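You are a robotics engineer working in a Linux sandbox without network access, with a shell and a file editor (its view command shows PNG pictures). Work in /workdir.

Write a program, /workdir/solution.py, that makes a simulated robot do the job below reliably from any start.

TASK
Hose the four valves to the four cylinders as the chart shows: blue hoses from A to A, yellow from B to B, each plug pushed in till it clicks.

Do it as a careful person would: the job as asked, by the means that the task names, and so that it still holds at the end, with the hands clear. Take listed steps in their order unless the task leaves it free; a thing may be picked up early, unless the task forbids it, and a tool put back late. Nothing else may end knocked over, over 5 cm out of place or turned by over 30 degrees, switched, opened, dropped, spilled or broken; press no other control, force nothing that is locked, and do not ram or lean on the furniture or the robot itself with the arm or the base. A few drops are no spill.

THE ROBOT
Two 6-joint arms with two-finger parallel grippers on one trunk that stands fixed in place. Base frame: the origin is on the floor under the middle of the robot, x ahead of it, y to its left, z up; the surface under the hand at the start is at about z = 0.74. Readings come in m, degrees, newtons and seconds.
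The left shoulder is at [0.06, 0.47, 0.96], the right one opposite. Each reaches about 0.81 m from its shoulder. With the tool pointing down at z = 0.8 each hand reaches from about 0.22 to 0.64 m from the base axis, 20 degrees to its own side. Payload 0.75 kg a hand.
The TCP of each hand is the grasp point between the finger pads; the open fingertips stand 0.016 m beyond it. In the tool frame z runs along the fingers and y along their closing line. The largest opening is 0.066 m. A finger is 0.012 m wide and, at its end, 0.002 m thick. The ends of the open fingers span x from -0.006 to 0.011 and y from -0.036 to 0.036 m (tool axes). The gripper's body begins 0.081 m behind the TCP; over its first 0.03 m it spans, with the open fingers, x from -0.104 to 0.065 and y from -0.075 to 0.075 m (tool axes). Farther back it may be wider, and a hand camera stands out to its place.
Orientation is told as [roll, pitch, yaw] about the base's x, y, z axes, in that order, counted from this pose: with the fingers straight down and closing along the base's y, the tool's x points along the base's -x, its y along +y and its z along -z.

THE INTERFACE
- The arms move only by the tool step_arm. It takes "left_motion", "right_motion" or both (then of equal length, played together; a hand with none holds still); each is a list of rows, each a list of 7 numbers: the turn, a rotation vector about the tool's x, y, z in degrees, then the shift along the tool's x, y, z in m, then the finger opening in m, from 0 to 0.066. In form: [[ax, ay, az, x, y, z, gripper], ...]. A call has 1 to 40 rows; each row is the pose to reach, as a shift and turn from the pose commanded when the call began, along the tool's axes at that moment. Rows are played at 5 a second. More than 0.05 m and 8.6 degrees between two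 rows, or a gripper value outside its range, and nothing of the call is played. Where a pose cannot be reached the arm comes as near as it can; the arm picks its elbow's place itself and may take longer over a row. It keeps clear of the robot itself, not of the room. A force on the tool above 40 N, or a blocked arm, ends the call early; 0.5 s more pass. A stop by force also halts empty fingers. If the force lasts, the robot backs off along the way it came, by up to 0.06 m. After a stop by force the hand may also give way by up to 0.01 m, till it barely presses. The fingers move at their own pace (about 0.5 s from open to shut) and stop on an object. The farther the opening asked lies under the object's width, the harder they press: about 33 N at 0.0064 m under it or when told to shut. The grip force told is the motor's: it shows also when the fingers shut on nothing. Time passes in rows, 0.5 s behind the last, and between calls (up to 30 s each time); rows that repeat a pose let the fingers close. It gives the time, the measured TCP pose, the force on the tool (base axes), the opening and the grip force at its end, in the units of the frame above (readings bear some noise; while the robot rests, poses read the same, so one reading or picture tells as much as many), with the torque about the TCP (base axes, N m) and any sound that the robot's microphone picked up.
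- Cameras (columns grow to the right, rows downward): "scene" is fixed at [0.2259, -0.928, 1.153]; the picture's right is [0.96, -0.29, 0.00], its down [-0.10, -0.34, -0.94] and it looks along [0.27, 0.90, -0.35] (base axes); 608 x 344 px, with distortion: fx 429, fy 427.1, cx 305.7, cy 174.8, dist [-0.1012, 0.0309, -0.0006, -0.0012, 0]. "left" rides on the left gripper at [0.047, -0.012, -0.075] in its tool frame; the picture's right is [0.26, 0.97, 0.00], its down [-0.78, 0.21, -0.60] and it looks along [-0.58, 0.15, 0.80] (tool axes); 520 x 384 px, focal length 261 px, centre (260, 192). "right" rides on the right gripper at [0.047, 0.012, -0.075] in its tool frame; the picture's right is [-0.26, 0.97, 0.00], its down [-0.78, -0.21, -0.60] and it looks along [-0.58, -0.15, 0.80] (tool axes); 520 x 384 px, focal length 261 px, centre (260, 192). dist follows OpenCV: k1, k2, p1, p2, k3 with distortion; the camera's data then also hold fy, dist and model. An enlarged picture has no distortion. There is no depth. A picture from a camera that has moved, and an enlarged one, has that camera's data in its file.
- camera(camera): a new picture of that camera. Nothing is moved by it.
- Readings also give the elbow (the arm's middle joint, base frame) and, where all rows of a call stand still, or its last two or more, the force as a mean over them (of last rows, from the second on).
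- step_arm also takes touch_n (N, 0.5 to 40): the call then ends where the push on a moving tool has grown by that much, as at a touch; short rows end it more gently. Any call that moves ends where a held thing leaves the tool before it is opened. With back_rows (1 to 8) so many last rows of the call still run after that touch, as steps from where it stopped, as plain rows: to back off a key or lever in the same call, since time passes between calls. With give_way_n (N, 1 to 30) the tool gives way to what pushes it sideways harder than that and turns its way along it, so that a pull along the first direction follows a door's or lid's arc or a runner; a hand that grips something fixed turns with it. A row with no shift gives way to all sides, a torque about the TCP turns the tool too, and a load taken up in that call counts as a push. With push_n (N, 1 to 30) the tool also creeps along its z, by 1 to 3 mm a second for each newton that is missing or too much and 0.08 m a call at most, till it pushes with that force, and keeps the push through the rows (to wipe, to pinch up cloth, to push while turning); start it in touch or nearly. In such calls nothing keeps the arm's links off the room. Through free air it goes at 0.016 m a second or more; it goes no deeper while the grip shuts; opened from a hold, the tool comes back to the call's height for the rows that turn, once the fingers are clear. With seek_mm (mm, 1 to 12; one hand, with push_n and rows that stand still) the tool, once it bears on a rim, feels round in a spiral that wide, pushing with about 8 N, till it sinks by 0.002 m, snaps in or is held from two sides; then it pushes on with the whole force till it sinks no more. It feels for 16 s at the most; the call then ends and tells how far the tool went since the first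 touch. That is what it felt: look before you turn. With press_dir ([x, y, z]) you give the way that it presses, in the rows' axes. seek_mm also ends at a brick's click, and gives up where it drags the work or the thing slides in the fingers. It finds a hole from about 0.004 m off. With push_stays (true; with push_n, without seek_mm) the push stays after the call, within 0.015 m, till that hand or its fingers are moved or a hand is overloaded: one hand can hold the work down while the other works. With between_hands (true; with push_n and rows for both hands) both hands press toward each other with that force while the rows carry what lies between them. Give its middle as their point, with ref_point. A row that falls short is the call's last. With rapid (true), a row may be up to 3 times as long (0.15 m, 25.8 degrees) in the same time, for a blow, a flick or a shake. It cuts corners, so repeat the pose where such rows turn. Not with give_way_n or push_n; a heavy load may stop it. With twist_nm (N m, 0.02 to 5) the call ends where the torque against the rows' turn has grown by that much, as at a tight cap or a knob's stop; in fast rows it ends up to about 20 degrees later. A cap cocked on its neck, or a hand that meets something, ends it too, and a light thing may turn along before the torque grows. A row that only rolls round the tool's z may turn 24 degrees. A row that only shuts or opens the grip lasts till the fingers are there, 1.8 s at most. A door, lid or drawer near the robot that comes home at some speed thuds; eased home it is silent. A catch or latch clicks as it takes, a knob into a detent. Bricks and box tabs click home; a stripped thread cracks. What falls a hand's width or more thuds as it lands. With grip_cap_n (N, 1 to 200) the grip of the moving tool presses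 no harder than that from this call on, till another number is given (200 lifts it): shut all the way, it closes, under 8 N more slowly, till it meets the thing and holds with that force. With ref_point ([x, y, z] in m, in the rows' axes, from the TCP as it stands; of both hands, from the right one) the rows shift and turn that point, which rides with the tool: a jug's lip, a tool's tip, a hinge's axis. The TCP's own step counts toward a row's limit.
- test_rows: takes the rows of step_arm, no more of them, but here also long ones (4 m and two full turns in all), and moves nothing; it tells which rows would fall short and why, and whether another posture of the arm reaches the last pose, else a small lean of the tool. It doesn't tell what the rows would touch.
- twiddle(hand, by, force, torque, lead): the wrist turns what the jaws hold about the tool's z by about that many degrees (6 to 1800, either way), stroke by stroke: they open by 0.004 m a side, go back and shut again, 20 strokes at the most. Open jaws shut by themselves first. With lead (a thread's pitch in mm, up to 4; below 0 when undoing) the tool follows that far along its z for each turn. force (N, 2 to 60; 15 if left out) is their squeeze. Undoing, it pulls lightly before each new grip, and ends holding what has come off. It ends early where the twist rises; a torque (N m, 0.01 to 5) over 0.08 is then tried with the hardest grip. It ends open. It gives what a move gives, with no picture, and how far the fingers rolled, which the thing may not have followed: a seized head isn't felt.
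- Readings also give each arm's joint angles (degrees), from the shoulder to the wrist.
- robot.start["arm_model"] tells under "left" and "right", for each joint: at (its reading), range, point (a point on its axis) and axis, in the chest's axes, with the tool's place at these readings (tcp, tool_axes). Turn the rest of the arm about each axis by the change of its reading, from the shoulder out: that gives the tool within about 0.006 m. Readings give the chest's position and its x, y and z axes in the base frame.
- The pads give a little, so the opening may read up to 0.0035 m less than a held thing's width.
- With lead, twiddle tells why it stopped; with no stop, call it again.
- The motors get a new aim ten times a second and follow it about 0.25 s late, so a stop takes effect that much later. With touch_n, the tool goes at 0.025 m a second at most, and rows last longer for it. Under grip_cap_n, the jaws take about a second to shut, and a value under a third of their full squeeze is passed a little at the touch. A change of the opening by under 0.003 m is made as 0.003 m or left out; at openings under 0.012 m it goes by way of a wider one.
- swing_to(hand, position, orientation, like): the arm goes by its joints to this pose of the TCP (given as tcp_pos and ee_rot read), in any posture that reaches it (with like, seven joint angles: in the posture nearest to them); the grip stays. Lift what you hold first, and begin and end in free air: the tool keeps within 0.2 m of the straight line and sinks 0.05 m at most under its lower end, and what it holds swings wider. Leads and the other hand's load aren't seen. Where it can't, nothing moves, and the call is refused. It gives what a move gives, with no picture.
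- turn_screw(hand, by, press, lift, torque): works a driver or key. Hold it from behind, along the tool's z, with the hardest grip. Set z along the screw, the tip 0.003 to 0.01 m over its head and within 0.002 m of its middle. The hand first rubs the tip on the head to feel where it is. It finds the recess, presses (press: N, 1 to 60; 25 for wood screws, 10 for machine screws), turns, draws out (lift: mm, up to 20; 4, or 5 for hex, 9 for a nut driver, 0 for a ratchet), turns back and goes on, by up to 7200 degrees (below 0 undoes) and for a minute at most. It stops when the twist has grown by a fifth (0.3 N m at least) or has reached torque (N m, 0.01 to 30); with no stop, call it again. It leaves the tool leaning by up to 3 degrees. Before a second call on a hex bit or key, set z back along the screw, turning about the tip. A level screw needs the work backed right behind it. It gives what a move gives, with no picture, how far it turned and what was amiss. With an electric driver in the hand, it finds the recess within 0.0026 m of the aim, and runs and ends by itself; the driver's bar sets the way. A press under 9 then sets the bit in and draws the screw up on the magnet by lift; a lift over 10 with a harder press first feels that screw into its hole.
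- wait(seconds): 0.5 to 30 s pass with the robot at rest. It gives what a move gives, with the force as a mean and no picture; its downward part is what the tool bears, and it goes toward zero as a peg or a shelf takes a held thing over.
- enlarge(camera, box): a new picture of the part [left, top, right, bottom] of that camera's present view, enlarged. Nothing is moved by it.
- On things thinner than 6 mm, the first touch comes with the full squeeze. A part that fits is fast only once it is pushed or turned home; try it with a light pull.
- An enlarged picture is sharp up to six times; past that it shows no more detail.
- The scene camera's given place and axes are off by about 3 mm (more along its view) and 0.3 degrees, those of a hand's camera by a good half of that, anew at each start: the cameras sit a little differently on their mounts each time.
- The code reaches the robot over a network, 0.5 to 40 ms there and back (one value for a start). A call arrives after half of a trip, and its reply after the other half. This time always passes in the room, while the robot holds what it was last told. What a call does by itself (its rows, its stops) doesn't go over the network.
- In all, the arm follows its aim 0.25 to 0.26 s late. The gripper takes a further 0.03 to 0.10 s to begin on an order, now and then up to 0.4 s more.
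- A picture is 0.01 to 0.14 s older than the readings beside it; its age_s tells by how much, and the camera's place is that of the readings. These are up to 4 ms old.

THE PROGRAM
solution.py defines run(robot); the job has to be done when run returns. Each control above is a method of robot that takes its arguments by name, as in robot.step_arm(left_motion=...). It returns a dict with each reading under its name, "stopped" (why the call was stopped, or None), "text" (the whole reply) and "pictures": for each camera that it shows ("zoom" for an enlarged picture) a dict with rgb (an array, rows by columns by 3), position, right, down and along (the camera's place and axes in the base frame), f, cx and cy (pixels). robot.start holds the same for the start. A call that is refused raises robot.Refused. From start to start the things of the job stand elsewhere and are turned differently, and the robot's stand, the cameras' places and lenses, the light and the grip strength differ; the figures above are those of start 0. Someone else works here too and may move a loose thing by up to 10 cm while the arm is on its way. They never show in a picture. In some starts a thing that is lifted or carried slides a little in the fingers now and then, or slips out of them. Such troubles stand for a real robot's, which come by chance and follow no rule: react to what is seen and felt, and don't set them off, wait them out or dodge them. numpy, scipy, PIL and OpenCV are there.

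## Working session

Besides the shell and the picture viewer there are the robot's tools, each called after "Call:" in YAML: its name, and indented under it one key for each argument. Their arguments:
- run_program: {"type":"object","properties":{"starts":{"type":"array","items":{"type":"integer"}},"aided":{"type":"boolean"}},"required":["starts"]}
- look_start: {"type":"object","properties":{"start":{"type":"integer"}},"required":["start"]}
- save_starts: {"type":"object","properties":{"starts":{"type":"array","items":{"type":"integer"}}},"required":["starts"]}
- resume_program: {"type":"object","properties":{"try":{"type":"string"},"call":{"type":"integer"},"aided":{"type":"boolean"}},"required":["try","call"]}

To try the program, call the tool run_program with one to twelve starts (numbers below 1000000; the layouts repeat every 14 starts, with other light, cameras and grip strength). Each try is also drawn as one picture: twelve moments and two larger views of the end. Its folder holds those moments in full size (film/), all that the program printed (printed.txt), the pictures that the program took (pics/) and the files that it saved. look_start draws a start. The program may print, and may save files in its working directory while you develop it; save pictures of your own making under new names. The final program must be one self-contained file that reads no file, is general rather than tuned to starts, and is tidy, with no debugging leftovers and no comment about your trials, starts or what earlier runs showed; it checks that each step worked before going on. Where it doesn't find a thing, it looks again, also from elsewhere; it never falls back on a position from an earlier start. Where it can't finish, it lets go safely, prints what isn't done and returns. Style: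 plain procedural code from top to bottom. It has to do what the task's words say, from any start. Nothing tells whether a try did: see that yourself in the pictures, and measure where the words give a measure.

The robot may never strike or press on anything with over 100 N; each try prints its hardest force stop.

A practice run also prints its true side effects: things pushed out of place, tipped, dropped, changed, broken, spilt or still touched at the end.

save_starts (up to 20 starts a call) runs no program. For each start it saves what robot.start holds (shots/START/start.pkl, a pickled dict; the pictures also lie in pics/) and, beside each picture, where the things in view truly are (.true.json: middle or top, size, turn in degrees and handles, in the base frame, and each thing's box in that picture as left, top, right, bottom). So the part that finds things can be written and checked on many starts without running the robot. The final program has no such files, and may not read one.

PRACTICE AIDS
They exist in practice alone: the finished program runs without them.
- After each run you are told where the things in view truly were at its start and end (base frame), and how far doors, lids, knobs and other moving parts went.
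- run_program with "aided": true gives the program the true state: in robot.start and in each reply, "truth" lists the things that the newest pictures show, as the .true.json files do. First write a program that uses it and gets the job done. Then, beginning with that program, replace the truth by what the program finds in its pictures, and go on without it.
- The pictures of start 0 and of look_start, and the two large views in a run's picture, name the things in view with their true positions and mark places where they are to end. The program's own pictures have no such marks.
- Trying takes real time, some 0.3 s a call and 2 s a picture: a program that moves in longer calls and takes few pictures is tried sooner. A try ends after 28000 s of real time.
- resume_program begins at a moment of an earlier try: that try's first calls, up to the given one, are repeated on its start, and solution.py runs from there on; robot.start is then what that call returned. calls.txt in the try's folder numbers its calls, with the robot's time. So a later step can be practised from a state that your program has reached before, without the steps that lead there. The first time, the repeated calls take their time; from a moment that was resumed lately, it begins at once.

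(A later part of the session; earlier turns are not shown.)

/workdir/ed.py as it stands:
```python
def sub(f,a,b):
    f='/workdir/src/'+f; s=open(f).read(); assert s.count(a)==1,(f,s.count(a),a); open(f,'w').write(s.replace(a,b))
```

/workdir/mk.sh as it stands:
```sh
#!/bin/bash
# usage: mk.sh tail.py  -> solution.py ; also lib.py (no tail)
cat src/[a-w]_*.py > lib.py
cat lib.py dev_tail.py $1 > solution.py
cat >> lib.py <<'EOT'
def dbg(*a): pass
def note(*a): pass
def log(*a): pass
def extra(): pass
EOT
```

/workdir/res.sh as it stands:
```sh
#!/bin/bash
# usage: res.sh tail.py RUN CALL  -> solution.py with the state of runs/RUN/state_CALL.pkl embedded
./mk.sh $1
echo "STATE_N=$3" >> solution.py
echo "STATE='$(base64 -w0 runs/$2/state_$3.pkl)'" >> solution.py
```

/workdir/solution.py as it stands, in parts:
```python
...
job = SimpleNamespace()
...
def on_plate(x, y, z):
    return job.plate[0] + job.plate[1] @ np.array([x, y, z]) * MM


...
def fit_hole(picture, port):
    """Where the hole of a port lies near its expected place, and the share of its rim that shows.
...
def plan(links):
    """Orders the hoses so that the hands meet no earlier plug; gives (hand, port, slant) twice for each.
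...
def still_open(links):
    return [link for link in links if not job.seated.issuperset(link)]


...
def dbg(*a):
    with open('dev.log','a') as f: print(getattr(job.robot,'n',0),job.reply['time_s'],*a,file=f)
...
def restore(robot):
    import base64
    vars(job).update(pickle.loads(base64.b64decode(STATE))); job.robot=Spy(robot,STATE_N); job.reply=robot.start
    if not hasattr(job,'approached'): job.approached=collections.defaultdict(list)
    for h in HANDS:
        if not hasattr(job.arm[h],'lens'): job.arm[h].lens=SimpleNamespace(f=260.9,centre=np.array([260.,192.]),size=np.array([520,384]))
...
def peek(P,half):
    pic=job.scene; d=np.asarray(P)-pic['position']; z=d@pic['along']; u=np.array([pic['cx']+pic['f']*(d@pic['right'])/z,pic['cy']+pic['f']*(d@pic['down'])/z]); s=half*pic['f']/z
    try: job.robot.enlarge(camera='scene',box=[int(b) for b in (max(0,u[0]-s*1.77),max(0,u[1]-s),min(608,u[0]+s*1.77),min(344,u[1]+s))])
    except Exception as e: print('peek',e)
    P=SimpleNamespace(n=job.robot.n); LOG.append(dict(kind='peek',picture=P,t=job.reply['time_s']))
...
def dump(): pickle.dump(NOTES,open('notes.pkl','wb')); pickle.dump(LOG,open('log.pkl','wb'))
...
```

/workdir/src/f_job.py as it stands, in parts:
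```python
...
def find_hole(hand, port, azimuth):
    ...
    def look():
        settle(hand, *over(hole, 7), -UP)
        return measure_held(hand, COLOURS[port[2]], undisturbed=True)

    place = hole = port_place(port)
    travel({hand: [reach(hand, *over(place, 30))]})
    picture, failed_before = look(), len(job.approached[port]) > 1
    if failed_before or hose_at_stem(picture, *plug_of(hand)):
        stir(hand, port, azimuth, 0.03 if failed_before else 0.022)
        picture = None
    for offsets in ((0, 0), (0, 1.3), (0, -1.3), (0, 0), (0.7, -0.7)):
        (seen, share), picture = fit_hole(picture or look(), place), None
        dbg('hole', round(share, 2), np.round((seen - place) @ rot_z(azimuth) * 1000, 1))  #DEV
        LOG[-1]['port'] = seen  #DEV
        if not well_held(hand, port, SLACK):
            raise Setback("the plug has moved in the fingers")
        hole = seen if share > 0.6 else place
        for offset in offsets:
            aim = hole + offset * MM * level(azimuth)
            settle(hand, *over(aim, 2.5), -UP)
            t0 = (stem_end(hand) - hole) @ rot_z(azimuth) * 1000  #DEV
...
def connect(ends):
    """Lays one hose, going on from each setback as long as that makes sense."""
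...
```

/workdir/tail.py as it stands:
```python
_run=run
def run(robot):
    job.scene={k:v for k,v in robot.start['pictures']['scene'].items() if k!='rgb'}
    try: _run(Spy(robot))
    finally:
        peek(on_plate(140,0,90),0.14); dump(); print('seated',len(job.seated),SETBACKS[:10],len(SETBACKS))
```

```bash
cd /workdir && cat dev_tail.py | head -80; ls runs/043_start133 | head -30; grep -n "HOSE\|chart" runs/043_start133/dev.log | cut -c1-200; grep -n "HOSE\|chart\|SETBACK" runs/043_start131/dev.log | cut -c1-200; ls runs/043_start131
```

```text
import pickle, time, os
np.set_printoptions(precision=4, suppress=True, linewidth=160)
LOG=[]; NOTES=[]; SETBACKS=[]
class Spy:
    def __init__(s,r,n=0): s.r=r; s.n=n; s.start=r.start; s.Refused=r.Refused
    def __getattr__(s,name):
        def f(**k):
            s.n+=1
            return getattr(s.r,name)(**k)
        return f
def dbg(*a):
    with open('dev.log','a') as f: print(getattr(job.robot,'n',0),job.reply['time_s'],*a,file=f)
def describe(hand):
    if job.arm[hand].plug is None: return 'slant 0',np.zeros(3)
    centre, axis = job.arm[hand].plug
    slant = np.degrees(np.arctan2(axis[0], axis[2]))
    return 'slant %.0f'%slant, ((centre - held_at(slant)[0]) @ rot_y(slant) / MM).round(1)
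def save(name):
    pickle.dump({k: v for k, v in vars(job).items() if k not in ('robot', 'reply', 'edges')}, open(name, 'wb'))
def restore(robot):
    import base64
    vars(job).update(pickle.loads(base64.b64decode(STATE))); job.robot=Spy(robot,STATE_N); job.reply=robot.start
    if not hasattr(job,'approached'): job.approached=collections.defaultdict(list)
    for h in HANDS:
        if not hasattr(job.arm[h],'lens'): job.arm[h].lens=SimpleNamespace(f=260.9,centre=np.array([260.,192.]),size=np.array([520,384]))
def log(kind,hand,picture,colour,c,a):
    P=SimpleNamespace(**{k:v for k,v in vars(picture).items() if k!='rgb'}); P.sum=int(picture.rgb.sum())
    LOG.append(dict(kind=kind,hand=hand,picture=P,colour=colour,c=c,a=a,pose=pose(hand),t=job.reply['time_s'],plate=job.plate,plug=job.arm[hand].plug,opening=opening(hand)))
def peek(P,half):
    pic=job.scene; d=np.asarray(P)-pic['position']; z=d@pic['along']; u=np.array([pic['cx']+pic['f']*(d@pic['right'])/z,pic['cy']+pic['f']*(d@pic['down'])/z]); s=half*pic['f']/z
    try: job.robot.enlarge(camera='scene',box=[int(b) for b in (max(0,u[0]-s*1.77),max(0,u[1]-s),min(608,u[0]+s*1.77),min(344,u[1]+s))])
    except Exception as e: print('peek',e)
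    P=SimpleNamespace(n=job.robot.n); LOG.append(dict(kind='peek',picture=P,t=job.reply['time_s']))
def peek_all(): peek(on_plate(130,0,130),0.22)
def note(kind,*a):
    r=job.reply
    NOTES.append((kind,r['time_s'],a,{h:(joints(h),r[h+'_force'],r[h+'_moment'],r[h+'_opening'],r[h+'_finger_force']) for h in HANDS},r.get('heard'),job.robot.n))
def dump(): pickle.dump(NOTES,open('notes.pkl','wb')); pickle.dump(LOG,open('log.pkl','wb'))
def extra():
    x=[l for l in job.reply['text'].split('\n') if not l.startswith(('time_s','left_','right_','chest','left joints allow','right joints allow','stops so far','heard: snap'))]
    if x: dbg('TEXT',x)

def arm_balls(hand, q):
    """Middles and radii of balls that cover a gripper, its wrist and its forearm."""
    balls = np.array([(2, 0, 0, 20), (2, 0, -45, 38), (52, -14 * SIDE[hand], -86, 24), (-82, 0, -119, 34),
                      (-45, 0, -115, 28), (0, 0, -150, 40)] + [(0, y, -105, 34) for y in (-50, 0, 50)]) * MM
    p, R = true_pose(hand, q)
    elbow = shoulder(hand) + rot_z(-SIDE[hand] * q[0]) @ rot_y(q[1]) @ UPPER_ARM
    return (np.r_[p + balls[:, :3] @ R.T, np.linspace(p - HAND_LENGTH * R[:, 2], elbow, 7)],
            np.r_[balls[:, 3], np.full(7, 0.042)])


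def arms_gap(postures):
    (a, a_radii), (b, b_radii) = (arm_balls(hand, postures[hand]) for hand in HANDS)
    return (np.linalg.norm(a[:, None] - b, axis=2) - a_radii[:, None] - b_radii).min()


def check_gap(paths,first):
    n=max(len(p) for p in paths.values()); g=1
    for k in range(first,min(first+40,n),2):
        g=min(g,arms_gap({h:(paths[h][min(k,len(paths[h])-1)] if h in paths else job.arm[h].command) for h in HANDS}))
    if g<0.035: dbg('GAP',round(g*1000))
def setback(s):
    dbg('SETBACK',s); t=str(s); SETBACKS.append((round(job.reply['time_s']),t[t.find(':')+1:][:28]))
    if len(SETBACKS)<12: peek_all()
calls.txt
dev.log
film
film.png
log.pkl
notes.pkl
pics
printed.txt
solution.py
state_102.pkl
state_156.pkl
state_207.pkl
state_244.pkl
state_410.pkl
state_464.pkl
state_516.pkl
state_52.pkl
state_570.pkl
2:51 74.0 chart valve [0 1 2 3] [0.98 0.98 0.98 0.98] [0.15 0.1  0.11 0.22]
3:51 74.0 chart cylinder [1 0 3 2] [0.98 0.98 0.96 0.97] [0.5  0.5  0.32 0.52]
5:52 75.9 HOSE (('left', ('cylinder', 2, 'A'), 48), ('right', ('valve', 3, 'A'), 48))
44:102 164.6 HOSE (('left', ('valve', 0, 'A'), 48), ('right', ('cylinder', 1, 'A'), 48))
82:156 251.7 HOSE (('left', ('valve', 2, 'A'), 48), ('right', ('cylinder', 3, 'A'), 48))
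117:207 335.4 HOSE (('left', ('cylinder', 0, 'A'), 48), ('right', ('valve', 1, 'A'), 48))
245:410 624.3 HOSE (('left', ('valve', 2, 'B'), 48), ('right', ('cylinder', 3, 'B'), 48))
286:464 714.6 HOSE (('left', ('valve', 1, 'B'), 48), ('right', ('cylinder', 0, 'B'), 48))
325:516 797.8 HOSE (('left', ('valve', 0, 'B'), 48), ('right', ('cylinder', 1, 'B'), 48))
360:570 881.7 HOSE (('left', ('cylinder', 2, 'B'), 48), ('right', ('valve', 3, 'B'), 48))
2:51 70.4 chart valve [0 1 2 3] [0.98 0.99 0.98 0.98] [0.15 0.1  0.11 0.22]
3:51 70.4 chart cylinder [1 0 3 2] [0.97 0.94 0.91 0.95] [0.48 0.48 0.27 0.5 ]
5:52 72.5 HOSE (('right', ('cylinder', 2, 'A'), 48), ('left', ('valve', 3, 'A'), 48))
44:101 158.9 HOSE (('left', ('valve', 2, 'A'), 48), ('right', ('cylinder', 3, 'A'), 48))
83:156 246.4 HOSE (('left', ('cylinder', 1, 'A'), 48), ('right', ('valve', 0, 'A'), 48))
121:215 338.4 HOSE (('left', ('cylinder', 0, 'A'), 48), ('right', ('valve', 1, 'A'), 48))
160:271 431.4 SETBACK regrip
175:290 451.9 SETBACK the plug doesn't go home; a hose may lie under it
198:333 509.9 HOSE (('left', ('cylinder', 1, 'B'), 48), ('right', ('valve', 0, 'B'), 48))
240:387 604.6 HOSE (('left', ('valve', 3, 'B'), 48), ('right', ('cylinder', 2, 'B'), 48))
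279:441 692.5 HOSE (('left', ('valve', 2, 'B'), 48), ('right', ('cylinder', 3, 'B'), 48))
317:493 775.9 HOSE (('left', ('cylinder', 0, 'B'), 48), ('right', ('valve', 1, 'B'), 48))
calls.txt
dev.log
film
film.png
log.pkl
notes.pkl
pics
printed.txt
solution.py
state_101.pkl
state_156.pkl
state_215.pkl
state_333.pkl
state_387.pkl
state_441.pkl
state_493.pkl
state_52.pkl
```

```bash
cd /workdir && cat src/a_arm.py
```

```text
"""Hoses four valves to four cylinders with two arms, as the chart behind them shows.

Both arms are first calibrated against the plate, so that they work in one true frame. The names on
the chart are then matched with the labels on the plate. For each hose, one hand takes a plug off the
table and lets the other plug hang, the second hand takes that one, and each hand pushes its plug
home till it clicks. Lengths are in metres and angles in degrees.
"""
import collections
import functools
import itertools
from types import SimpleNamespace

import cv2
import numpy as np
from scipy.optimize import least_squares
from scipy.spatial.transform import Rotation

MM = 0.001
TABLE = 0.74
UP = np.array([0.0, 0.0, 1.0])
HANDS = ("left", "right")
OTHER = {"left": "right", "right": "left"}
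SIDE = {"left": 1, "right": -1}

job = SimpleNamespace()


class Setback(Exception):
    """A step didn't work; the job goes on from the state that things are in."""

    def __init__(self, text, weight=1):
        super().__init__(text)
        self.weight = weight


class Stop(Setback):
    """The robot ended a move early."""


# ---------------------------------------------------------------- geometry

def unit(v):
    v = np.asarray(v, float)
    return v / np.linalg.norm(v, axis=-1, keepdims=True)


def rot_y(angle):
    c, s = np.cos(np.radians(angle)), np.sin(np.radians(angle))
    return np.array([[c, 0, s], [0, 1, 0], [-s, 0, c]])


def rot_z(angle):
    c, s = np.cos(np.radians(angle)), np.sin(np.radians(angle))
    return np.array([[c, -s, 0], [s, c, 0], [0, 0, 1]])


def rot(vector):
    return cv2.Rodrigues(np.radians(np.asarray(vector, float)))[0]


def turn(A, B):
    """The rotation vector that takes axes A to axes B, in A's axes."""
    return Rotation.from_matrix(A.T @ B).as_rotvec(degrees=True)


def angle_between(a, b):
    return np.degrees(np.arccos(np.clip(unit(a) @ unit(b), -1, 1)))


def level(azimuth):
    return rot_z(azimuth)[:, 0]


def azimuth_of(v):
    return np.degrees(np.arctan2(v[1], v[0]))


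def wrap(angle):
    return (angle + 180) % 360 - 180


def slanted(axis, toward, slant):
    """Tool axes whose z leans from `axis` toward `toward`, with the camera on the side of `axis`."""
    toward = unit(toward - axis * (axis @ toward))
    c, s = np.cos(np.radians(slant)), np.sin(np.radians(slant))
    x, z = s * axis - c * toward, c * axis + s * toward
    return np.c_[x, np.cross(z, x), z]


# ---------------------------------------------------------------- the arms

UPPER_ARM, FOREARM, HAND_LENGTH = np.array([0.0595, 0, 0.3]), 0.3, 0.1998
JOINT_LOW = np.array([-170, -100, 25, -170, 12, -170])
JOINT_HIGH = np.array([170, 68, 172, 170, 122, 170])
JOINT_PLAY = np.array([0.22, 0.1, 0.5, 0.17, 0.17, 0.23])
JOINT_SAG = np.array([0, 2.4, 1.4, 3.8, 2.1, 0])  # degrees for a metre of lever
JOINT_STIFFNESS = np.array([43, 220, 227, 62, 56, 10.4])  # N m for a radian
TOOL_DOWN = np.diag([-1.0, 1.0, -1.0])
WIDE_OPEN = 0.066


def shoulder(hand):
    return np.array([0.06, 0.47 * SIDE[hand], 0.96])


def heading(hand, point):
    return azimuth_of(point - shoulder(hand))


def read_pose(hand, q):
    """The tool pose that the robot reports at joint readings q."""
    s = -SIDE[hand]
    R = rot_z(s * q[0]) @ rot_y(q[1])
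    p = shoulder(hand) + R @ UPPER_ARM
    R = R @ rot_y(q[2])
    p = p + R[:, 2] * FOREARM
    R = R @ rot_z(s * q[3]) @ rot_y(q[4]) @ rot_z(s * q[5])
    return p + R[:, 2] * HAND_LENGTH, R


def read_joints(hand, p, R):
    """Both wrist postures that give this reported pose; none if it is out of reach."""
    s, upper = -SIDE[hand], np.linalg.norm(UPPER_ARM)
    w = p - R[:, 2] * HAND_LENGTH - shoulder(hand)
    cosine = (w @ w - upper ** 2 - FOREARM ** 2) / (2 * upper * FOREARM)
    if abs(cosine) > 1:
        return []
    bend, crank = np.arccos(cosine), np.arctan2(UPPER_ARM[0], UPPER_ARM[2])
    lift = np.arctan2(np.hypot(w[0], w[1]), w[2]) - np.arctan2(FOREARM * np.sin(bend), upper + FOREARM * cosine)
    yaw, pitch, elbow = azimuth_of(w), np.degrees(lift - crank), np.degrees(bend + crank)
    M = (rot_z(yaw) @ rot_y(pitch + elbow)).T @ R
    swivel, wrist, roll = azimuth_of(M[:, 2]), angle_between(M[:, 2], UP), azimuth_of([-M[2, 0], M[2, 1]])
    return [np.array([s * yaw, pitch, elbow, s * wrap(swivel + flip), sign * wrist, s * wrap(roll + flip)])
            for flip, sign in ((0, 1), (180, -1))]


def nearest(postures, q):
    return min(postures, key=lambda c: np.abs(c - q).sum())


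def true_pose(hand, q, errors=None):
    """The tool's true pose; errors are six joint offsets and the shift and turn of the shoulder."""
    e = job.arm[hand].errors if errors is None else errors
    p, R = read_pose(hand, q + e[:6])
    B = rot(e[9:12])
    return shoulder(hand) + e[6:9] * MM + B @ (p - shoulder(hand)), B @ R


def posture(hand, p, R):
    """The joint readings, with the wrist bent the usual way, that put the tool truly at this pose; or None."""
    e = job.arm[hand].errors
    B = rot(e[9:12])
    found = read_joints(hand, shoulder(hand) + B.T @ (p - shoulder(hand) - e[6:9] * MM), B.T @ R)
    return found[0] - e[:6] if found else None


def reach(hand, p, R):
    q = posture(hand, p, R)
    if ease(q) < -6:
        raise Setback("a pose is out of reach")
    return q


def near(hand, p, R):
    """An easy posture at or near a pose in free air."""
    outward = level(heading(hand, p))
    shifts = sorted(np.arange(-0.12, 0.1, 0.015), key=abs)
    return reach(hand, max((p + s * outward for s in shifts), key=lambda p: min(ease(posture(hand, p, R)), 4)), R)


def ease(q):
    """By how many degrees a posture keeps off the joints' ends, the full stretch and the wrist's dead point."""
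    return -np.inf if q is None else min((q - JOINT_LOW).min(), (JOINT_HIGH - q).min())


def reported(hand):
    R = Rotation.from_euler("xyz", job.reply[hand + "_ee_rot"], degrees=True).as_matrix() @ TOOL_DOWN
    return np.array(job.reply[hand + "_tcp_pos"]), R


def joints(hand):
    q = np.delete(job.reply[hand + "_joint angles"], 2)
    return nearest(read_joints(hand, *reported(hand)) or [q], q)


def pose(hand):
    return true_pose(hand, joints(hand))


def opening(hand):
    return job.reply[hand + "_opening"]


def jacobian(hand, q):
    """The tool's shift and turn for a radian of each joint."""
    p, R = read_pose(hand, q)
    moved = [read_pose(hand, q + np.degrees(d)) for d in 1e-5 * np.eye(6)]
    return np.array([np.r_[a - p, (A @ R.T)[[2, 0, 1], [1, 2, 0]]] for a, A in moved]).T / 1e-5


def lead(hand, q, way=0):
    """How far the command has to lead the joints against gravity, and against friction when they turn that way."""
    lever = jacobian(hand, q)[2]
    return JOINT_SAG * lever + way * (JOINT_PLAY + [0, 1.17 * abs(lever[1]), 0, 0, 0, 0])


# ---------------------------------------------------------------- motion

def order(control, **arguments):
    try:
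        job.reply = getattr(job.robot, control)(**arguments)
    except job.robot.Refused as refusal:
        raise Setback(f"{control} was refused: {refusal}")
    job.sounds += job.reply.get("heard") or ""
    extra()  #DEV


def play(paths):
    """Plays lists of commanded joint angles, one list for each moving hand."""
    length = max(len(path) for path in paths.values())
    for first in range(0, length, 40):
        motions, ends = {}, {}
        for hand, path in paths.items():
            arm, path = job.arm[hand], (list(path) + [path[-1]] * length)[first:min(first + 40, length)]
            p0, R0 = read_pose(hand, arm.command)
            motions[hand + "_motion"] = [np.r_[turn(R0, R), R0.T @ (p - p0), arm.opening].tolist()
                                         for p, R in (read_pose(hand, q) for q in path)]
            ends[hand] = path[-1]
        check_gap(paths, first)  #DEV
        order("step_arm", **motions)
        for hand in paths:
            job.arm[hand].command = ends[hand]
        note('play', ends)  #DEV
        if job.reply["stopped"] or "commanded pose" in job.reply["text"] or "short" in job.reply["text"]:
            for hand in paths:
                job.arm[hand].command, job.arm[hand].in_step = joints(hand) + lead(hand, joints(hand)), False
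            raise Stop((job.reply["stopped"] or "the arm fell short").split(";")[0])
    for hand in paths:  #DEV
        if np.abs(job.arm[hand].command - joints(hand)).max() > 15: dbg('BRANCH', hand, job.arm[hand].command, joints(hand))  #DEV


def swing(hand, q):
    """Goes to a posture by a move that also makes the commanded pose known."""
    command = q + lead(hand, q)
    p, R = read_pose(hand, command)
    angles = Rotation.from_matrix(R @ TOOL_DOWN).as_euler("xyz", degrees=True)
    order("swing_to", hand=hand, position=p.tolist(), orientation=angles.tolist(),
          like=np.insert(command, 2, 0).tolist())
    job.arm[hand].in_step = not job.reply["stopped"]
    job.arm[hand].command = command if job.arm[hand].in_step else joints(hand)


def get_in_step(hand):
    """After a stop the commanded pose is known only roughly; in free air this makes it known again."""
    if not job.arm[hand].in_step:
        swing(hand, joints(hand))


def row_size(hand, start, end, step):
    (a, A), (b, B) = read_pose(hand, start), read_pose(hand, end)
    return max(np.linalg.norm(b - a) / step, np.linalg.norm(turn(A, B)) / 8, np.abs(end - start).max() / 12)


def rows_needed(hand, start, end, step):
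    path = np.linspace(start, end, 5)
    return int(4.2 * max(row_size(hand, a, b, step) for a, b in zip(path, path[1:]))) + 1


def straight(hand, start, end, count):
    """Postures between two that keep the TCP on a straight line while the wrist's joints turn evenly."""
    path = np.linspace(start, end, count + 1)[1:]
    for q, goal in zip(path, np.linspace(read_pose(hand, start)[0], read_pose(hand, end)[0], count + 1)[1:]):
        for _ in range(3):
            J = jacobian(hand, q)[:3, :3]
            q[:3] += np.degrees(np.linalg.solve(J.T @ J + 0.003 * np.eye(3), J.T @ (goal - read_pose(hand, q)[0])))
            q[:3] = np.clip(q[:3], np.minimum(JOINT_LOW, end)[:3], np.maximum(JOINT_HIGH, end)[:3])
    return path


def travel(routes, step=0.035):
    """Moves one or both arms through lists of postures, leg by leg in step with each other."""
    paths = {hand: [job.arm[hand].command] for hand in routes}
    for leg in range(max(len(route) for route in routes.values())):
        ends = {hand: route[min(leg, len(route) - 1)] for hand, route in routes.items()}
        ends = {hand: q + lead(hand, q) for hand, q in ends.items()}
        count = max(rows_needed(hand, paths[hand][-1], ends[hand], step) for hand in routes)
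        while True:
            legs = {hand: [path[-1], *straight(hand, path[-1], ends[hand], count)] for hand, path in paths.items()}
            if all(row_size(hand, a, b, 1.3 * step) < 1 for hand in legs for a, b in zip(legs[hand], legs[hand][1:])):
                break
            count += count // 4 + 1
        for hand, path in paths.items():
            path.extend(legs[hand][1:])
            job.arm[hand].bias = np.zeros(6)
    play({hand: path[1:] + path[-1:] for hand, path in paths.items()})


def follow(hand, route, step=0.008):
    """Moves an arm closely through postures, making up for each joint's friction."""
    arm, last = job.arm[hand], joints(hand)
    path = [arm.command]
    for goal in route:
        arm.way = np.where(np.abs(goal - last) > 0.02, np.sign(goal - last), arm.way)
        for q in np.linspace(last, goal, rows_needed(hand, last, goal, step) + 1)[1:]:
            end = q + lead(hand, q, arm.way) + arm.bias
            path.extend(np.linspace(path[-1], end, rows_needed(hand, path[-1], end, 0.03) + 1)[1:])
        last = goal
    play({hand: path[1:] + path[-1:]})


def settle(hand, p, R, along):
    """Comes to a true pose with each joint turning the way it will go on along that direction."""
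    goal = reach(hand, p, R)
    run_up = goal - 0.4 * np.where(reach(hand, p - 0.005 * along, R) <= goal, 1, -1)
    follow(hand, [run_up, (run_up + goal) / 2, goal], 0.012)
    note('settle', hand, (pose(hand)[0] - p) * 1000, joints(hand) - goal)  #DEV
    job.arm[hand].bias += 0.4 * np.clip(goal - joints(hand), -1, 1)


def pressing(hand, q, point, force):
    """The command that leads the joints past a posture so far that an upward force, and no twist, bears on a point."""
    J = jacobian(hand, q)
    torques = J.T @ np.r_[force * UP, np.cross(point - true_pose(hand, q)[0], force * UP)]
    way = np.linalg.solve(J.T @ J + 1e-4 * np.eye(6), J[2]) * np.sign(force)
    return q + lead(hand, q, np.clip(way / 0.7, -1, 1)) + np.degrees(torques / JOINT_STIFFNESS)


def press(hand, q, point, force, rows=3):
    arm = job.arm[hand]
    end = pressing(hand, q, point, force) + arm.bias
    rows = max(rows, rows_needed(hand, arm.command, end, 0.015))
    play({hand: np.linspace(arm.command, end, rows + 1)[1:]})


def glide(hand, p, R, step=0.008):
    """Goes in a straight line to a true pose."""
    start, axes = pose(hand)
    count = int(np.linalg.norm(p - start) / step) + 1
    follow(hand, [reach(hand, start + k * (p - start), axes @ rot(k * turn(axes, R)))
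                  for k in np.arange(1, count + 1) / count], 1.5 * step)


def grip(hand, width):
    job.arm[hand].opening = width
    play({hand: [job.arm[hand].command] * 3})


def pause(seconds):
    order("wait", seconds=seconds)


def begin(robot):
    job.robot, job.reply, job.arm = robot, robot.start, {}
    job.sounds, job.finder, job.tried, job.approached = "", {}, [], collections.defaultdict(list)
    job.seated, job.standing = set(), set()
    for hand in HANDS:
        p, R = reported(hand)
        picture = robot.start["pictures"][hand]
        mount = R.T @ (picture["position"] - p), R.T @ view_of(picture)[1]
        job.arm[hand] = SimpleNamespace(command=joints(hand), opening=WIDE_OPEN, way=np.zeros(6), bias=np.zeros(6),
                                        in_step=False, errors=np.zeros(18), mount=mount, lens=lens_of(picture),
                                        plug=None, seen=False)


# ---------------------------------------------------------------- pictures

def camera_pose(hand, q, errors=None):
    """A hand camera's true place and axes; the last six errors are the shift and turn of its mount."""
    e = job.arm[hand].errors if errors is None else errors
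    p, R = true_pose(hand, q, e)
    place, axes = job.arm[hand].mount
    return p + R @ (place + e[12:15] * MM), R @ rot(e[15:18]) @ axes


def lens_of(shot):
    centre, size = np.array([shot["cx"], shot["cy"]]), np.array(shot["rgb"].shape[1::-1])
    return SimpleNamespace(f=shot["f"], centre=centre, size=size)


def view_of(shot):
    return np.array(shot["position"]), np.c_[shot["right"], shot["down"], shot["along"]]


def developed(hand, shot):
    """A hand camera's picture with the true pose from which it was taken."""
    place, axes = job.arm[hand].mount
    R = view_of(shot)[1] @ axes.T
    q = nearest(read_joints(hand, shot["position"] - R @ place, R) or [joints(hand)], joints(hand))
    return SimpleNamespace(rgb=shot["rgb"], q=q, camera=camera_pose(hand, q), **vars(lens_of(shot)), n=getattr(job.robot, 'n', 0))  #DEV
    return SimpleNamespace(rgb=shot["rgb"], q=q, camera=camera_pose(hand, q), **vars(lens_of(shot)))


def shoot(hand):
    return developed(hand, job.robot.camera(camera=hand)["pictures"][hand])


def enlarged(camera, lens, place, axes, point, radius):
    """An enlarged shot round a point, or as near to it as the camera sees."""
    x = (point - place) @ axes
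    scale = lens.f / max(x[2], MM)
    half = lens.size / 2 * np.clip(2 * radius * scale / lens.size[1], 1 / 6, 1)
    middle = np.clip(x[:2] * scale + lens.centre, half, lens.size - half)
    box = np.rint(np.r_[middle - half, middle + half]).astype(int).tolist()
    return job.robot.enlarge(camera=camera, box=box)["pictures"]["zoom"]


def close_up(hand, point, radius):
    return developed(hand, enlarged(hand, job.arm[hand].lens, *camera_pose(hand, joints(hand)), point, radius))


def scene_close_up(point, radius):
    whole = job.robot.start["pictures"]["scene"]
    shot = enlarged("scene", lens_of(whole), *view_of(whole), point, radius)
    return SimpleNamespace(rgb=shot["rgb"], camera=view_of(shot), **vars(lens_of(shot)))


def project(picture, points, camera=None):
    place, axes = camera or picture.camera
    x = (points - place) @ axes
    return x[..., :2] / np.maximum(x[..., 2:], 1e-6) * picture.f + picture.centre


def rays(picture, pixels, camera=None):
    return np.c_[(pixels - picture.centre) / picture.f, np.ones(len(pixels))] @ (camera or picture.camera)[1].T


def inside(picture, pixels, margin=0):
    return np.all((pixels > margin) & (pixels < np.array(picture.rgb.shape[1::-1]) - margin), axis=-1)


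def smooth(image, sigma):
    return cv2.GaussianBlur(image.astype(np.float32), (0, 0), sigma)


def sample(image, pixels):
    u = np.clip(pixels - 0.5, -9, 9999).astype(np.float32)
    return cv2.remap(image, u[..., 0], u[..., 1], cv2.INTER_LINEAR, borderMode=cv2.BORDER_REPLICATE)


def aimed(hand, R, target, distance, pixel=(0, -60)):
    """Where the tool must be for its camera to see the target at a pixel, counted from the middle."""
    place, axes = job.arm[hand].mount
    return target - R @ (place + distance * axes @ unit([*pixel, job.arm[hand].lens.f]))


def peak_offset(before, at, after):
    return np.clip(0.5 * (before - after) / np.minimum(before - 2 * at + after, -1e-6), -1, 1)
```

```bash
cd /workdir && python3 - <<'EOT'
from ed import sub
sub('f_job.py','''        picture = None
    for offsets in ((0, 0), (0, 1.3), (0, -1.3), (0, 0), (0.7, -0.7)):
        (seen, share), picture = fit_hole(picture or look(), place), None
''','''        picture = look()
    for attempt, offsets in enumerate(((0, 0), (0, 1.3), (0, -1.3), (0, 0), (0.7, -0.7))):
        seen, share = fit_hole(look() if attempt else picture, place)
''')
EOT
cat > tail_one.py <<'EOT'
def run(robot):
    restore(robot)
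    links=[(("valve",v,l),("cylinder",c,l)) for v,c in enumerate((1,0,3,2)) for l in 'AB']
    try:
        ends=plan(still_open(links))[0]; dbg('HOSE',ends)
        print(connect(ends))
    finally:
        peek(on_plate(140,0,90),0.14); dump(); print('seated',len(job.seated),SETBACKS[:10],len(SETBACKS))
EOT
./res.sh tail_one.py 043_start133 207 && python3 -c "import ast;ast.parse(open('solution.py').read())" && sed -n 117,175p runs/043_start133/dev.log | cut -c1-170
```

```text
207 335.4 HOSE (('left', ('cylinder', 0, 'A'), 48), ('right', ('valve', 1, 'A'), 48))
209 339.9   plug [0.534 0.165 0.747] -87 0.73 0.78 1.0
209 339.9   plug [0.578 0.167 0.747] -87 0.72 0.86 1.0
211 343.2 pick left (1, 48, 0, 0) 0.88 0.77 [ 0.7 -1.  -0.2] [ 0.0384 -0.9992 -0.007 ]
213 346.4 at plug [ 0.  -0.2  1.2]
214 347.7 closed left 0.0115 ('slant 47', array([ 0.3,  0. , -0.3]))
218 359.5 held left 0.91 [-1.2 -0.7  0.9] [-0.1  0.   0.1] 0.0115
219 359.5 upright right 0.89 0.93 [0.3785 0.0684 0.9982] [ 2. -3.]
221 360.7 upright right 0.94 0.85 [0.3764 0.0571 0.9986] [ 2. -1.]
223 361.9 upright right 0.95 0.84 [0.3764 0.0564 0.9985] [ 2. -2.]
223 361.9 hangs [ 6.  6. -2.] [-2. -2.]
225 364.5 upright right 0.96 0.92 [0.3762 0.0557 0.9991] [ 2. -2.]
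225 364.5   off [30.4  2.1 -2.9] 48
227 366.1 upright right 0.95 0.95 [0.3764 0.0551 0.999 ] [ 2. -2.]
227 366.1   off [-1.  -0.1 -1.6] 48
228 367.5 closed right 0.0113 ('slant 48', array([2.9, 0. , 1.6]))
229 367.5 held right 0.98 [-0.1 -0.3 -0.2] [-0.1 -1.3  0. ] 0.0113
230 374.3 plug_in left ('cylinder', 0, 'A') 0.7231795467226743 -75 ('slant 47', array([-1.2, -0.7, -0.5]))
234 379.8 held left 0.93 [-0.7  1.  -0.4] [ 0.6 -0.6 -0.6] 0.0115
234 379.8 hole 0.83 [0.4 0.2 0.6]
237 383.4 try 0 [-0.2 -0.4  1.9] [-0.  -0.1 -1.1] [-0.2 -0.1 -4.9] [-0. -2. 10.]
238 384.5 push 14 [ 0.2  0.  -7.5] [-5. -2. 21.] [ 0.  -0.2  0.2  0.4 -0.1 -0.3] 
239 385.6 push 20 [ -0.   -0.  -11.5] [-4. -3. 18.] [ 0.2  0.2  0.1  0.7 -0.5 -0.2] snap
241 387.1 held left 0.71 [-0.1  0.3  0.4] [-1.   0.4  1.1] 0.0115
241 387.1 SEAT ('cylinder', 0, 'A') snap [ 0.  -0.3 10.5] True
244 395.0 plug_in right ('valve', 1, 'A') 1.4197685544932697 20 ('slant 48', array([ 3. , -0.3,  1.4]))
248 402.3   unmoved 0.7 0.72
248 402.3 held right 0.72 [ 0.2 -0.1  0.1] [-0.   0.6  0.1] 0.0112
248 402.3 hole 1.0 [0.2 0.1 0.2]
251 406.4 try 0 [-0.8 -0.7  1.8] [ 0.7 -0.1 -1.4] [ 0.7 -0.3 -5.6] [-2. -1. 12.]
252 407.6 push 14 [ 1.8 -0.8 -8.1] [-4. -5. 21.] [-0.2 -0.  -0.2  0.3 -0.1 -0.7] 
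253 408.8 push 20 [ 2.  -0.7 -9.1] [-4. -6. 24.] [-0.3  0.1 -0.2  0.  -0.1 -0.3] 
254 409.9 push 25 [ 2.1 -0.8 -9.5] [-4. -5. 30.] [-0.3  0.1 -0.2  0.  -0.3 -0.4] 
255 411.0 push 30 [ 2.  -0.5 -9.5] [-0. -1. 35.] [-0.3  0.1 -0.1 -0.1 -0.4  0.2] 
256 412.6 TEXT ['stopped in row 3 (right hand): the force on the tool passed its limit at 40 N (the readings are from after the stop); the commanded pose is now the measu
256 412.6 SETBACK stopped in row 3 (right hand): the force on the tool passed its limit at 40 N (the readings are from after the stop)
262 420.8 plug_in right ('valve', 1, 'A') 2.451719853516899 20 ('slant 0', array([0., 0., 0.]))
266 430.4 closed right 0.0109 ('slant 48', array([2.8, 0. , 0.7]))
267 430.4 held right 0.67 [-0.6 -0.1  0.1] [ 0.9 -1.2 -1.1] 0.0109
268 432.0 push 14 [ 1.6 -0.1 -8.6] [-6. -5. 23.] [-0.3 -0.  -0.2  0.2 -0.3 -0.2] 
269 433.1 push 20 [ 1.7 -0.2 -8.5] [-7. -7. 26.] [-0.2  0.  -0.1 -0.3 -0.2  0.3] 
270 434.3 push 25 [ 1.8 -0.3 -8.6] [-7. -6. 35.] [-0.2  0.  -0.1 -0.3 -0.2  0.4] 
271 435.4 push 30 [ 1.8 -0.2 -8.9] [-5. -3. 40.] [-0.3  0.   0.  -0.5 -0.3  0.8] 
272 436.5 TEXT ['stopped in row 3 (right hand): the force on the tool passed its limit at 40 N (the readings are from after the stop); the commanded pose is now the measu
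272 436.5 SETBACK stopped in row 3 (right hand): the force on the tool passed its limit at 40 N (the readings are from after the stop)
278 444.7 plug_in right ('valve', 1, 'A') 3.294394434115437 0 ('slant 0', array([0., 0., 0.]))
282 454.2 closed right 0.0115 ('slant 48', array([3.3, 0. , 1.7]))
283 454.2 held right 0.69 [-2.2 -0.4  1.2] [-2.8 -1.3  2.9] 0.0115
284 455.9 push 14 [ 3.6 -0.5 -8.2] [-1. -2. 17.] [-0.1  0.2  0.1 -1.4  0.1  0.5] 
285 457.1 push 20 [ 3.8 -0.5 -8.3] [-1. -2. 24.] [-0.2  0.1  0.1 -1.2 -0.1  0.3] 
286 458.2 push 25 [ 3.7 -0.6 -8.3] [-0. -4. 31.] [-0.2  0.1  0.1 -1.  -0.   0.2] 
287 459.3 push 30 [ 3.4 -0.3 -8.8] [ 0.  0. 36.] [-0.2  0.1 -0.  -0.8 -0.1  0.1] 
288 460.4 push 34 [ 3.6 -0.6 -9.7] [-1. -4. 38.] [-0.4  0.1  0.1 -0.6 -0.3  0.2] 
290 461.9 held right 0.64 [ 5.4  1.  -7.3] [ 7.4  0.6 -8.9] 0.0115
290 461.9 SEAT ('valve', 1, 'A')  [-6.   0.6 13.8] True
292 465.2 SETBACK regrip
296 470.0 closed right 0.0115 ('slant 48', array([2.7, 0. , 0.1]))
297 470.0 held right 0.62 [-0.4  0.2  0. ] [ 0.8 -0.9 -0.9] 0.0115
298 471.6 push 14 [ 0.6  0.2 -8.6] [-2. -5. 22.] [-0.2 -0.1 -0.1  0.4 -0.2 -0.4] 
```

Call:
resume_program:
  try: "043_start133"
  call: 207

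```text
start 133: the program ran to its end; ended at 428 s after 55 calls; force stops 0; side effects: none; picture: runs/045_start133/film.png
truly, at the start (base frame, m): blue air hose middle [0.239, 0.26, 0.743]; blue hose plug middle [0.235, 0.158, 0.746], turned 16.0 degrees; blue hose plug middle [0.278, 0.166, 0.746], turned 24.0 degrees; blue air hose middle [0.393, 0.31, 0.745]; blue hose plug middle [0.351, 0.214, 0.746], turned 169.0 degrees; blue hose plug middle [0.396, 0.212, 0.746], turned 165.0 degrees; blue air hose middle [0.457, 0.279, 0.744]; blue hose plug middle [0.439, 0.185, 0.746], turned 4.0 degrees; blue hose plug middle [0.482, 0.174, 0.746], turned 2.0 degrees; blue air hose middle [0.556, 0.262, 0.743]; blue hose plug middle [0.538, 0.162, 0.746], turned 9.0 degrees; blue hose plug middle [0.582, 0.164, 0.746], turned 17.0 degrees; yellow air hose middle [0.295, -0.376, 0.744]; yellow hose plug middle [0.266, -0.272, 0.746], turned 6.0 degrees; yellow hose plug middle [0.312, -0.281, 0.746], turned 5.0 degrees; yellow air hose middle [0.344, -0.363, 0.744]
truly, at the end (base frame, m): blue air hose middle [0.372, -0.064, 0.844]; blue hose plug middle [0.348, -0.122, 0.805], turned 46.0 degrees; blue hose plug middle [0.422, -0.09, 0.806], turned 144.0 degrees; blue air hose middle [0.411, 0.002, 0.818]; blue hose plug middle [0.348, 0.022, 0.805], turned 81.0 degrees; blue hose plug middle [0.422, -0.01, 0.806], turned 47.0 degrees; blue air hose middle [0.423, -0.092, 0.835]; blue hose plug middle [0.348, -0.074, 0.805], turned 145.0 degrees; blue hose plug middle [0.422, -0.17, 0.806], turned 34.0 degrees; blue air hose middle [0.42, 0.002, 0.831]; blue hose plug middle [0.422, 0.07, 0.806], turned 105.0 degrees; blue hose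 plug middle [0.349, -0.026, 0.805], turned 34.0 degrees; yellow air hose middle [0.295, -0.376, 0.744]; yellow hose plug middle [0.266, -0.272, 0.746], turned 6.0 degrees; yellow hose plug middle [0.312, -0.281, 0.746], turned 5.0 degrees; yellow air hose middle [0.344, -0.363, 0.744]
True
seated 8 [] 0
```

```bash
cd /workdir && cut -c1-170 runs/045_start133/dev.log | tail -32; python3 ld.py 4 0.6 045_start133:held
```

```text
213 349.1 at plug [-0.   0.2  1.4]
214 350.4 closed left 0.0115 ('slant 47', array([0.1, 0. , 0.2]))
218 362.2 held left 0.9 [-0.7 -0.8  1. ] [ 0.4 -0.  -0.5] 0.0115
219 362.2 upright right 0.86 0.93 [0.383  0.0631 0.9991] [ 3. -2.]
221 363.5 upright right 0.96 0.85 [0.3775 0.0552 0.9995] [ 2. -2.]
223 364.7 upright right 0.95 0.84 [0.3772 0.0549 0.9995] [ 2. -2.]
223 364.7 hangs [ 7.  5. -1.] [-2. -3.]
225 367.3 upright right 0.96 0.95 [0.3768 0.0544 1.0001] [ 2. -2.]
225 367.3   off [30.8  2.3 -2.3] 48
227 368.9 upright right 0.94 0.95 [0.3767 0.0542 1.0003] [ 2. -2.]
227 368.9   off [-0.   0.3 -1. ] 48
228 370.3 closed right 0.0113 ('slant 48', array([2.1, 0. , 1.1]))
229 370.3 held right 0.89 [ 0.2 -0.6  0.3] [ 0.  -1.1 -0.1] 0.0113
230 377.1 plug_in left ('cylinder', 0, 'A') 0.7231795467226743 -75 ('slant 48', array([-1. , -0.8,  0.4]))
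234 382.6 held left 0.87 [-0.2  1.3  0.1] [ 0.3 -0.5 -0.3] 0.0115
234 382.6 hole 1.0 [0.1 0.  0.2]
237 386.3 try 0 [-0.5  0.6  2.8] [-0.1  0.2 -1.3] [ 0.1  0.3 -5.2] [ 1. -0. 10.]
238 387.4 push 14 [-0.1  0.6 -9.5] [-0.  1. 18.] [ 0.1  0.   0.2  1.2 -0.2 -1.1] 
239 388.5 push 20 [  0.1   0.4 -11.7] [-2. -2. 23.] [ 0.2  0.3  0.1  0.9 -0.7 -0.6] snap
241 390.0 held left 0.7 [-0.4 -0.3  0.1] [-1.9  0.1  2.1] 0.0115
241 390.0 SEAT ('cylinder', 0, 'A') snap [ 0.  -0.4 10.9] True
244 397.4 plug_in right ('valve', 1, 'A') 1.3985218125214822 20 ('slant 48', array([ 2. , -0.6,  1.4]))
248 404.7   unmoved 0.73 0.71
248 404.7 held right 0.71 [-0.1  0.3 -0.1] [-0.   0.5  0. ] 0.0112
248 404.7 STIR ('valve', 1, 'A') 0.022 0 18
251 413.6 held right 0.93 [ 0.3 -0.1 -0.5] [-0.9 -0.1  0.9] 0.0112
251 413.6 hole 1.0 [0.1 0.  0.2]
254 417.3 try 0 [0.4 0.4 2.9] [ 0.7 -0.2 -1.7] [ 0.7 -0.3 -5.4] [1. 1. 9.]
255 418.6 push 14 [ 1.4 -0.3 -8.6] [ 1. -2. 16.] [-0.2 -0.   0.2 -1.1 -0.2  1. ] 
256 419.8 push 20 [  1.4  -0.5 -11.3] [ 0. -3. 21.] [-0.3  0.3  0.  -0.7 -0.5  0.5] snap
258 421.1 held right 0.69 [ 2.5  0.5 -3. ] [ 5.7  1.1 -7.2] 0.0111
258 421.1 SEAT ('valve', 1, 'A') snap [-2.6 -0.8 11.1] True
```

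View /workdir/m.png

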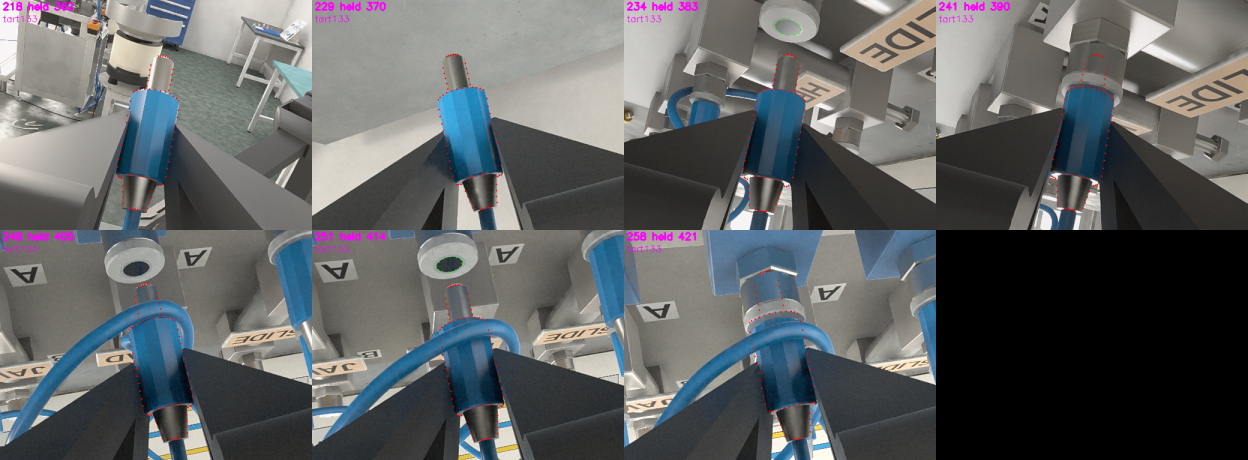

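```bash
cd /workdir && ./res.sh tail_one.py 043_start131 215 && sed -n 121,180p runs/043_start131/dev.log | cut -c1-150 | grep -v "upright\|  off\|  plug"
```

```text
215 338.4 HOSE (('left', ('cylinder', 0, 'A'), 48), ('right', ('valve', 1, 'A'), 48))
219 345.9 pick left (1, 48, 20, 16) 0.76 0.68 [ 0.8 -0.8 -0.7] [-0.2569 -0.9662 -0.0207]
221 349.1 at plug [ 1.3 -1.1  3.4]
222 350.4 closed left 0.0108 ('slant 53', array([-3.1,  0. , -1.4]))
226 362.9 held left 0.84 [-1.5  0.   3.5] [-3.6  0.4  4.3] 0.0108
231 365.3 hangs [3. 8. 3.] [-2. -0.]
236 371.0 closed right 0.0112 ('slant 48', array([0. , 0. , 0.4]))
237 371.0 held right 0.93 [0.5 0.2 0.1] [-0.2  0.1  0.3] 0.0112
238 377.7 ILL HELD ['left'] [('slant 47', array([-6.6,  0. ,  0.2]))]
245 396.6 held right 0.81 [ 0.7  0.3 -0.4] [-1.2 -0.4  1.3] 0.0112
248 397.9 hangs [4. 2. 8.] [ 9. 12.]
253 403.4 closed left 0.0117 ('slant 48', array([1.6, 0. , 2.4]))
254 403.4 held left 0.9 [ 0.4  0.2 -0.7] [-1.3 -1.1  1.4] 0.0117
255 410.0 plug_in left ('cylinder', 0, 'A') 0.7338531526611403 -10 ('slant 46', array([2.6, 0.2, 2.2]))
259 416.9 held left 0.83 [ 0.4 -1.1 -0.9] [-0.6  0.4  0.6] 0.0114
259 416.9 hole 0.67 [ 0.1 -0.3  0. ]
262 420.6 try 0 [-0.1  0.5  1.9] [ 0.1  0.  -0.9] [-0.2 -0.  -4.4] [-2.  2. 10.]
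263 421.8 push 14 [ 0.8  0.  -6.6] [-7.  5. 21.] [ 0.  -0.2 -0.1  0.   0.2 -0.2] 
264 423.0 push 20 [ 0.7  0.1 -8.1] [-5.  6. 22.] [-0.  -0.  -0.1 -0.1  0.  -0.1] 
265 424.2 push 25 [ 0.5  0.2 -9. ] [-5.  3. 26.] [-0.   0.1 -0.2  0.4  0.1 -0.5] 
266 425.3 push 30 [  0.7   0.2 -10.5] [-5.  5. 31.] [-0.2  0.2 -0.2  0.3 -0.3 -0.5] 
267 426.4 push 34 [  0.7   0.1 -11.7] [ 2. -1. 36.] [-0.1  0.4 -0.1 -0.4 -0.3  0.4] 
269 428.0 held left 0.65 [-2.3  0.3 -1.6] [ 1.8 -0.  -1.9] 0.011
269 428.0 SEAT ('cylinder', 0, 'A')  [ 1.1 -0.  13. ] True
271 431.4 SETBACK regrip
275 436.3 closed left 0.011 ('slant 48', array([3.8, 0. , 1.4]))
276 436.3 held left 0.72 [ 0.1 -0.9  0.3] [ 0.2  0.7 -0.2] 0.011
277 438.0 push 14 [ 0.8  0.3 -8.7] [ 2. -2. 18.] [-0.   0.   0.  -0.7  0.   0.5] 
278 439.1 push 20 [ 1.   0.4 -9. ] [-7.  5. 24.] [-0.1  0.1 -0.1 -0.4  0.  -0. ] 
279 440.3 push 25 [ 0.9  0.9 -9.9] [-7.  6. 28.] [-0.1  0.2 -0.  -0.4 -0.1  0.2] 
280 441.4 push 30 [  1.    0.8 -10. ] [-4.  4. 35.] [-0.1  0.2 -0.1 -0.4  0.   0.5] 
281 442.6 push 34 [  1.    0.9 -10.5] [-4.  4. 36.] [-0.2  0.2 -0.  -0.4 -0.3  0.1] 
283 444.1 held left 0.63 [-1.3  0.  -1.6] [ 0.2 -0.8 -0.2] 0.011
283 444.1 SEAT ('cylinder', 0, 'A')  [ 0.5  0.6 13.3] True
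284 445.9 pull 8 [-0.1 -0.1  0.7] [4.5, -4.8, -15.3] 
285 447.1 pull 16 [-0.  -0.2  1.9] [2.7, -2.9, -23.1] 
286 448.2 pull 23 [ 0.6 -1.1  3.9] [7.1, -11.1, -25.6] 
287 449.4 pull 23 [ 12.9 -13.6  49.4] [-2.1, 1.5, -4.6] 
289 450.7 held left 0.86 [ 0.4  0.2 -0.4] [ 3.3  0.6 -4.1] 0.011
290 451.9 SETBACK the plug doesn't go home; a hose may lie under it
293 452.9 held left 0.88 [-0.4 -0.2  0.4] [-0.8  0.3  1.1] 0.011
295 453.9 held right 0.96 [-0.7 -0.5 -0.7] [ 1.4  0.8 -1.5] 0.011
295 453.9 plug_in left ('cylinder', 0, 'A') 0.5248807410977809 -60 ('slant 52', array([ 3.8, -0.8,  0. ]))
299 461.1 held left 0.83 [0.2 0.6 0.6] [ 3.2 -1.  -4.6] 0.011
299 461.1 hole 0.83 [-0.  -0.3 -0.1]
```

Call:
resume_program:
  try: "043_start131"
  call: 215

```text
start 131: the program ran to its end; ended at 443 s after 58 calls; force stops 0; side effects: none; picture: runs/046_start131/film.png
truly, at the start (base frame, m): blue air hose middle [0.41, 0.31, 0.743]; blue hose plug middle [0.343, 0.233, 0.746], turned -20.0 degrees; blue hose plug middle [0.382, 0.212, 0.746], turned -18.0 degrees; blue air hose middle [0.491, 0.363, 0.745]; blue hose plug middle [0.444, 0.262, 0.746], turned 164.0 degrees; blue hose plug middle [0.489, 0.274, 0.746], turned 159.0 degrees; blue air hose middle [0.555, 0.33, 0.744]; blue hose plug middle [0.536, 0.237, 0.746], turned 4.0 degrees; blue hose plug middle [0.58, 0.224, 0.746], turned 4.0 degrees; blue air hose middle [0.705, 0.319, 0.743]; blue hose plug middle [0.658, 0.229, 0.746], turned -9.0 degrees; blue hose plug middle [0.7, 0.217, 0.746], turned -1.0 degrees; yellow air hose middle [0.401, -0.337, 0.744]; yellow hose plug middle [0.342, -0.249, 0.746], turned 23.0 degrees; yellow hose plug middle [0.384, -0.242, 0.746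], turned 24.0 degrees; yellow air hose middle [0.458, -0.308, 0.745]
truly, at the end (base frame, m): blue air hose middle [0.473, -0.012, 0.825]; blue hose plug middle [0.448, -0.072, 0.805], turned 144.0 degrees; blue hose plug middle [0.522, -0.04, 0.806], turned 77.0 degrees; blue air hose middle [0.519, -0.049, 0.829]; blue hose plug middle [0.448, -0.024, 0.805], turned 94.0 degrees; blue hose plug middle [0.522, -0.12, 0.806], turned 32.0 degrees; blue air hose middle [0.501, 0.097, 0.834]; blue hose plug middle [0.522, 0.04, 0.806], turned 161.0 degrees; blue hose plug middle [0.448, 0.072, 0.805], turned 94.0 degrees; blue air hose middle [0.529, 0.055, 0.853]; blue hose plug middle [0.522, 0.12, 0.806], turned -168.0 degrees; blue hose plug middle [0.448, 0.024, 0.805], turned 5.0 degrees; yellow air hose middle [0.401, -0.337, 0.744]; yellow hose plug middle [0.342, -0.249, 0.746], turned 23.0 degrees; yellow hose plug middle [0.384, -0.242, 0.746], turned 24.0 degrees; yellow air hose middle [0.458, -0.308, 0.745]
True
seated 8 [] 0
```

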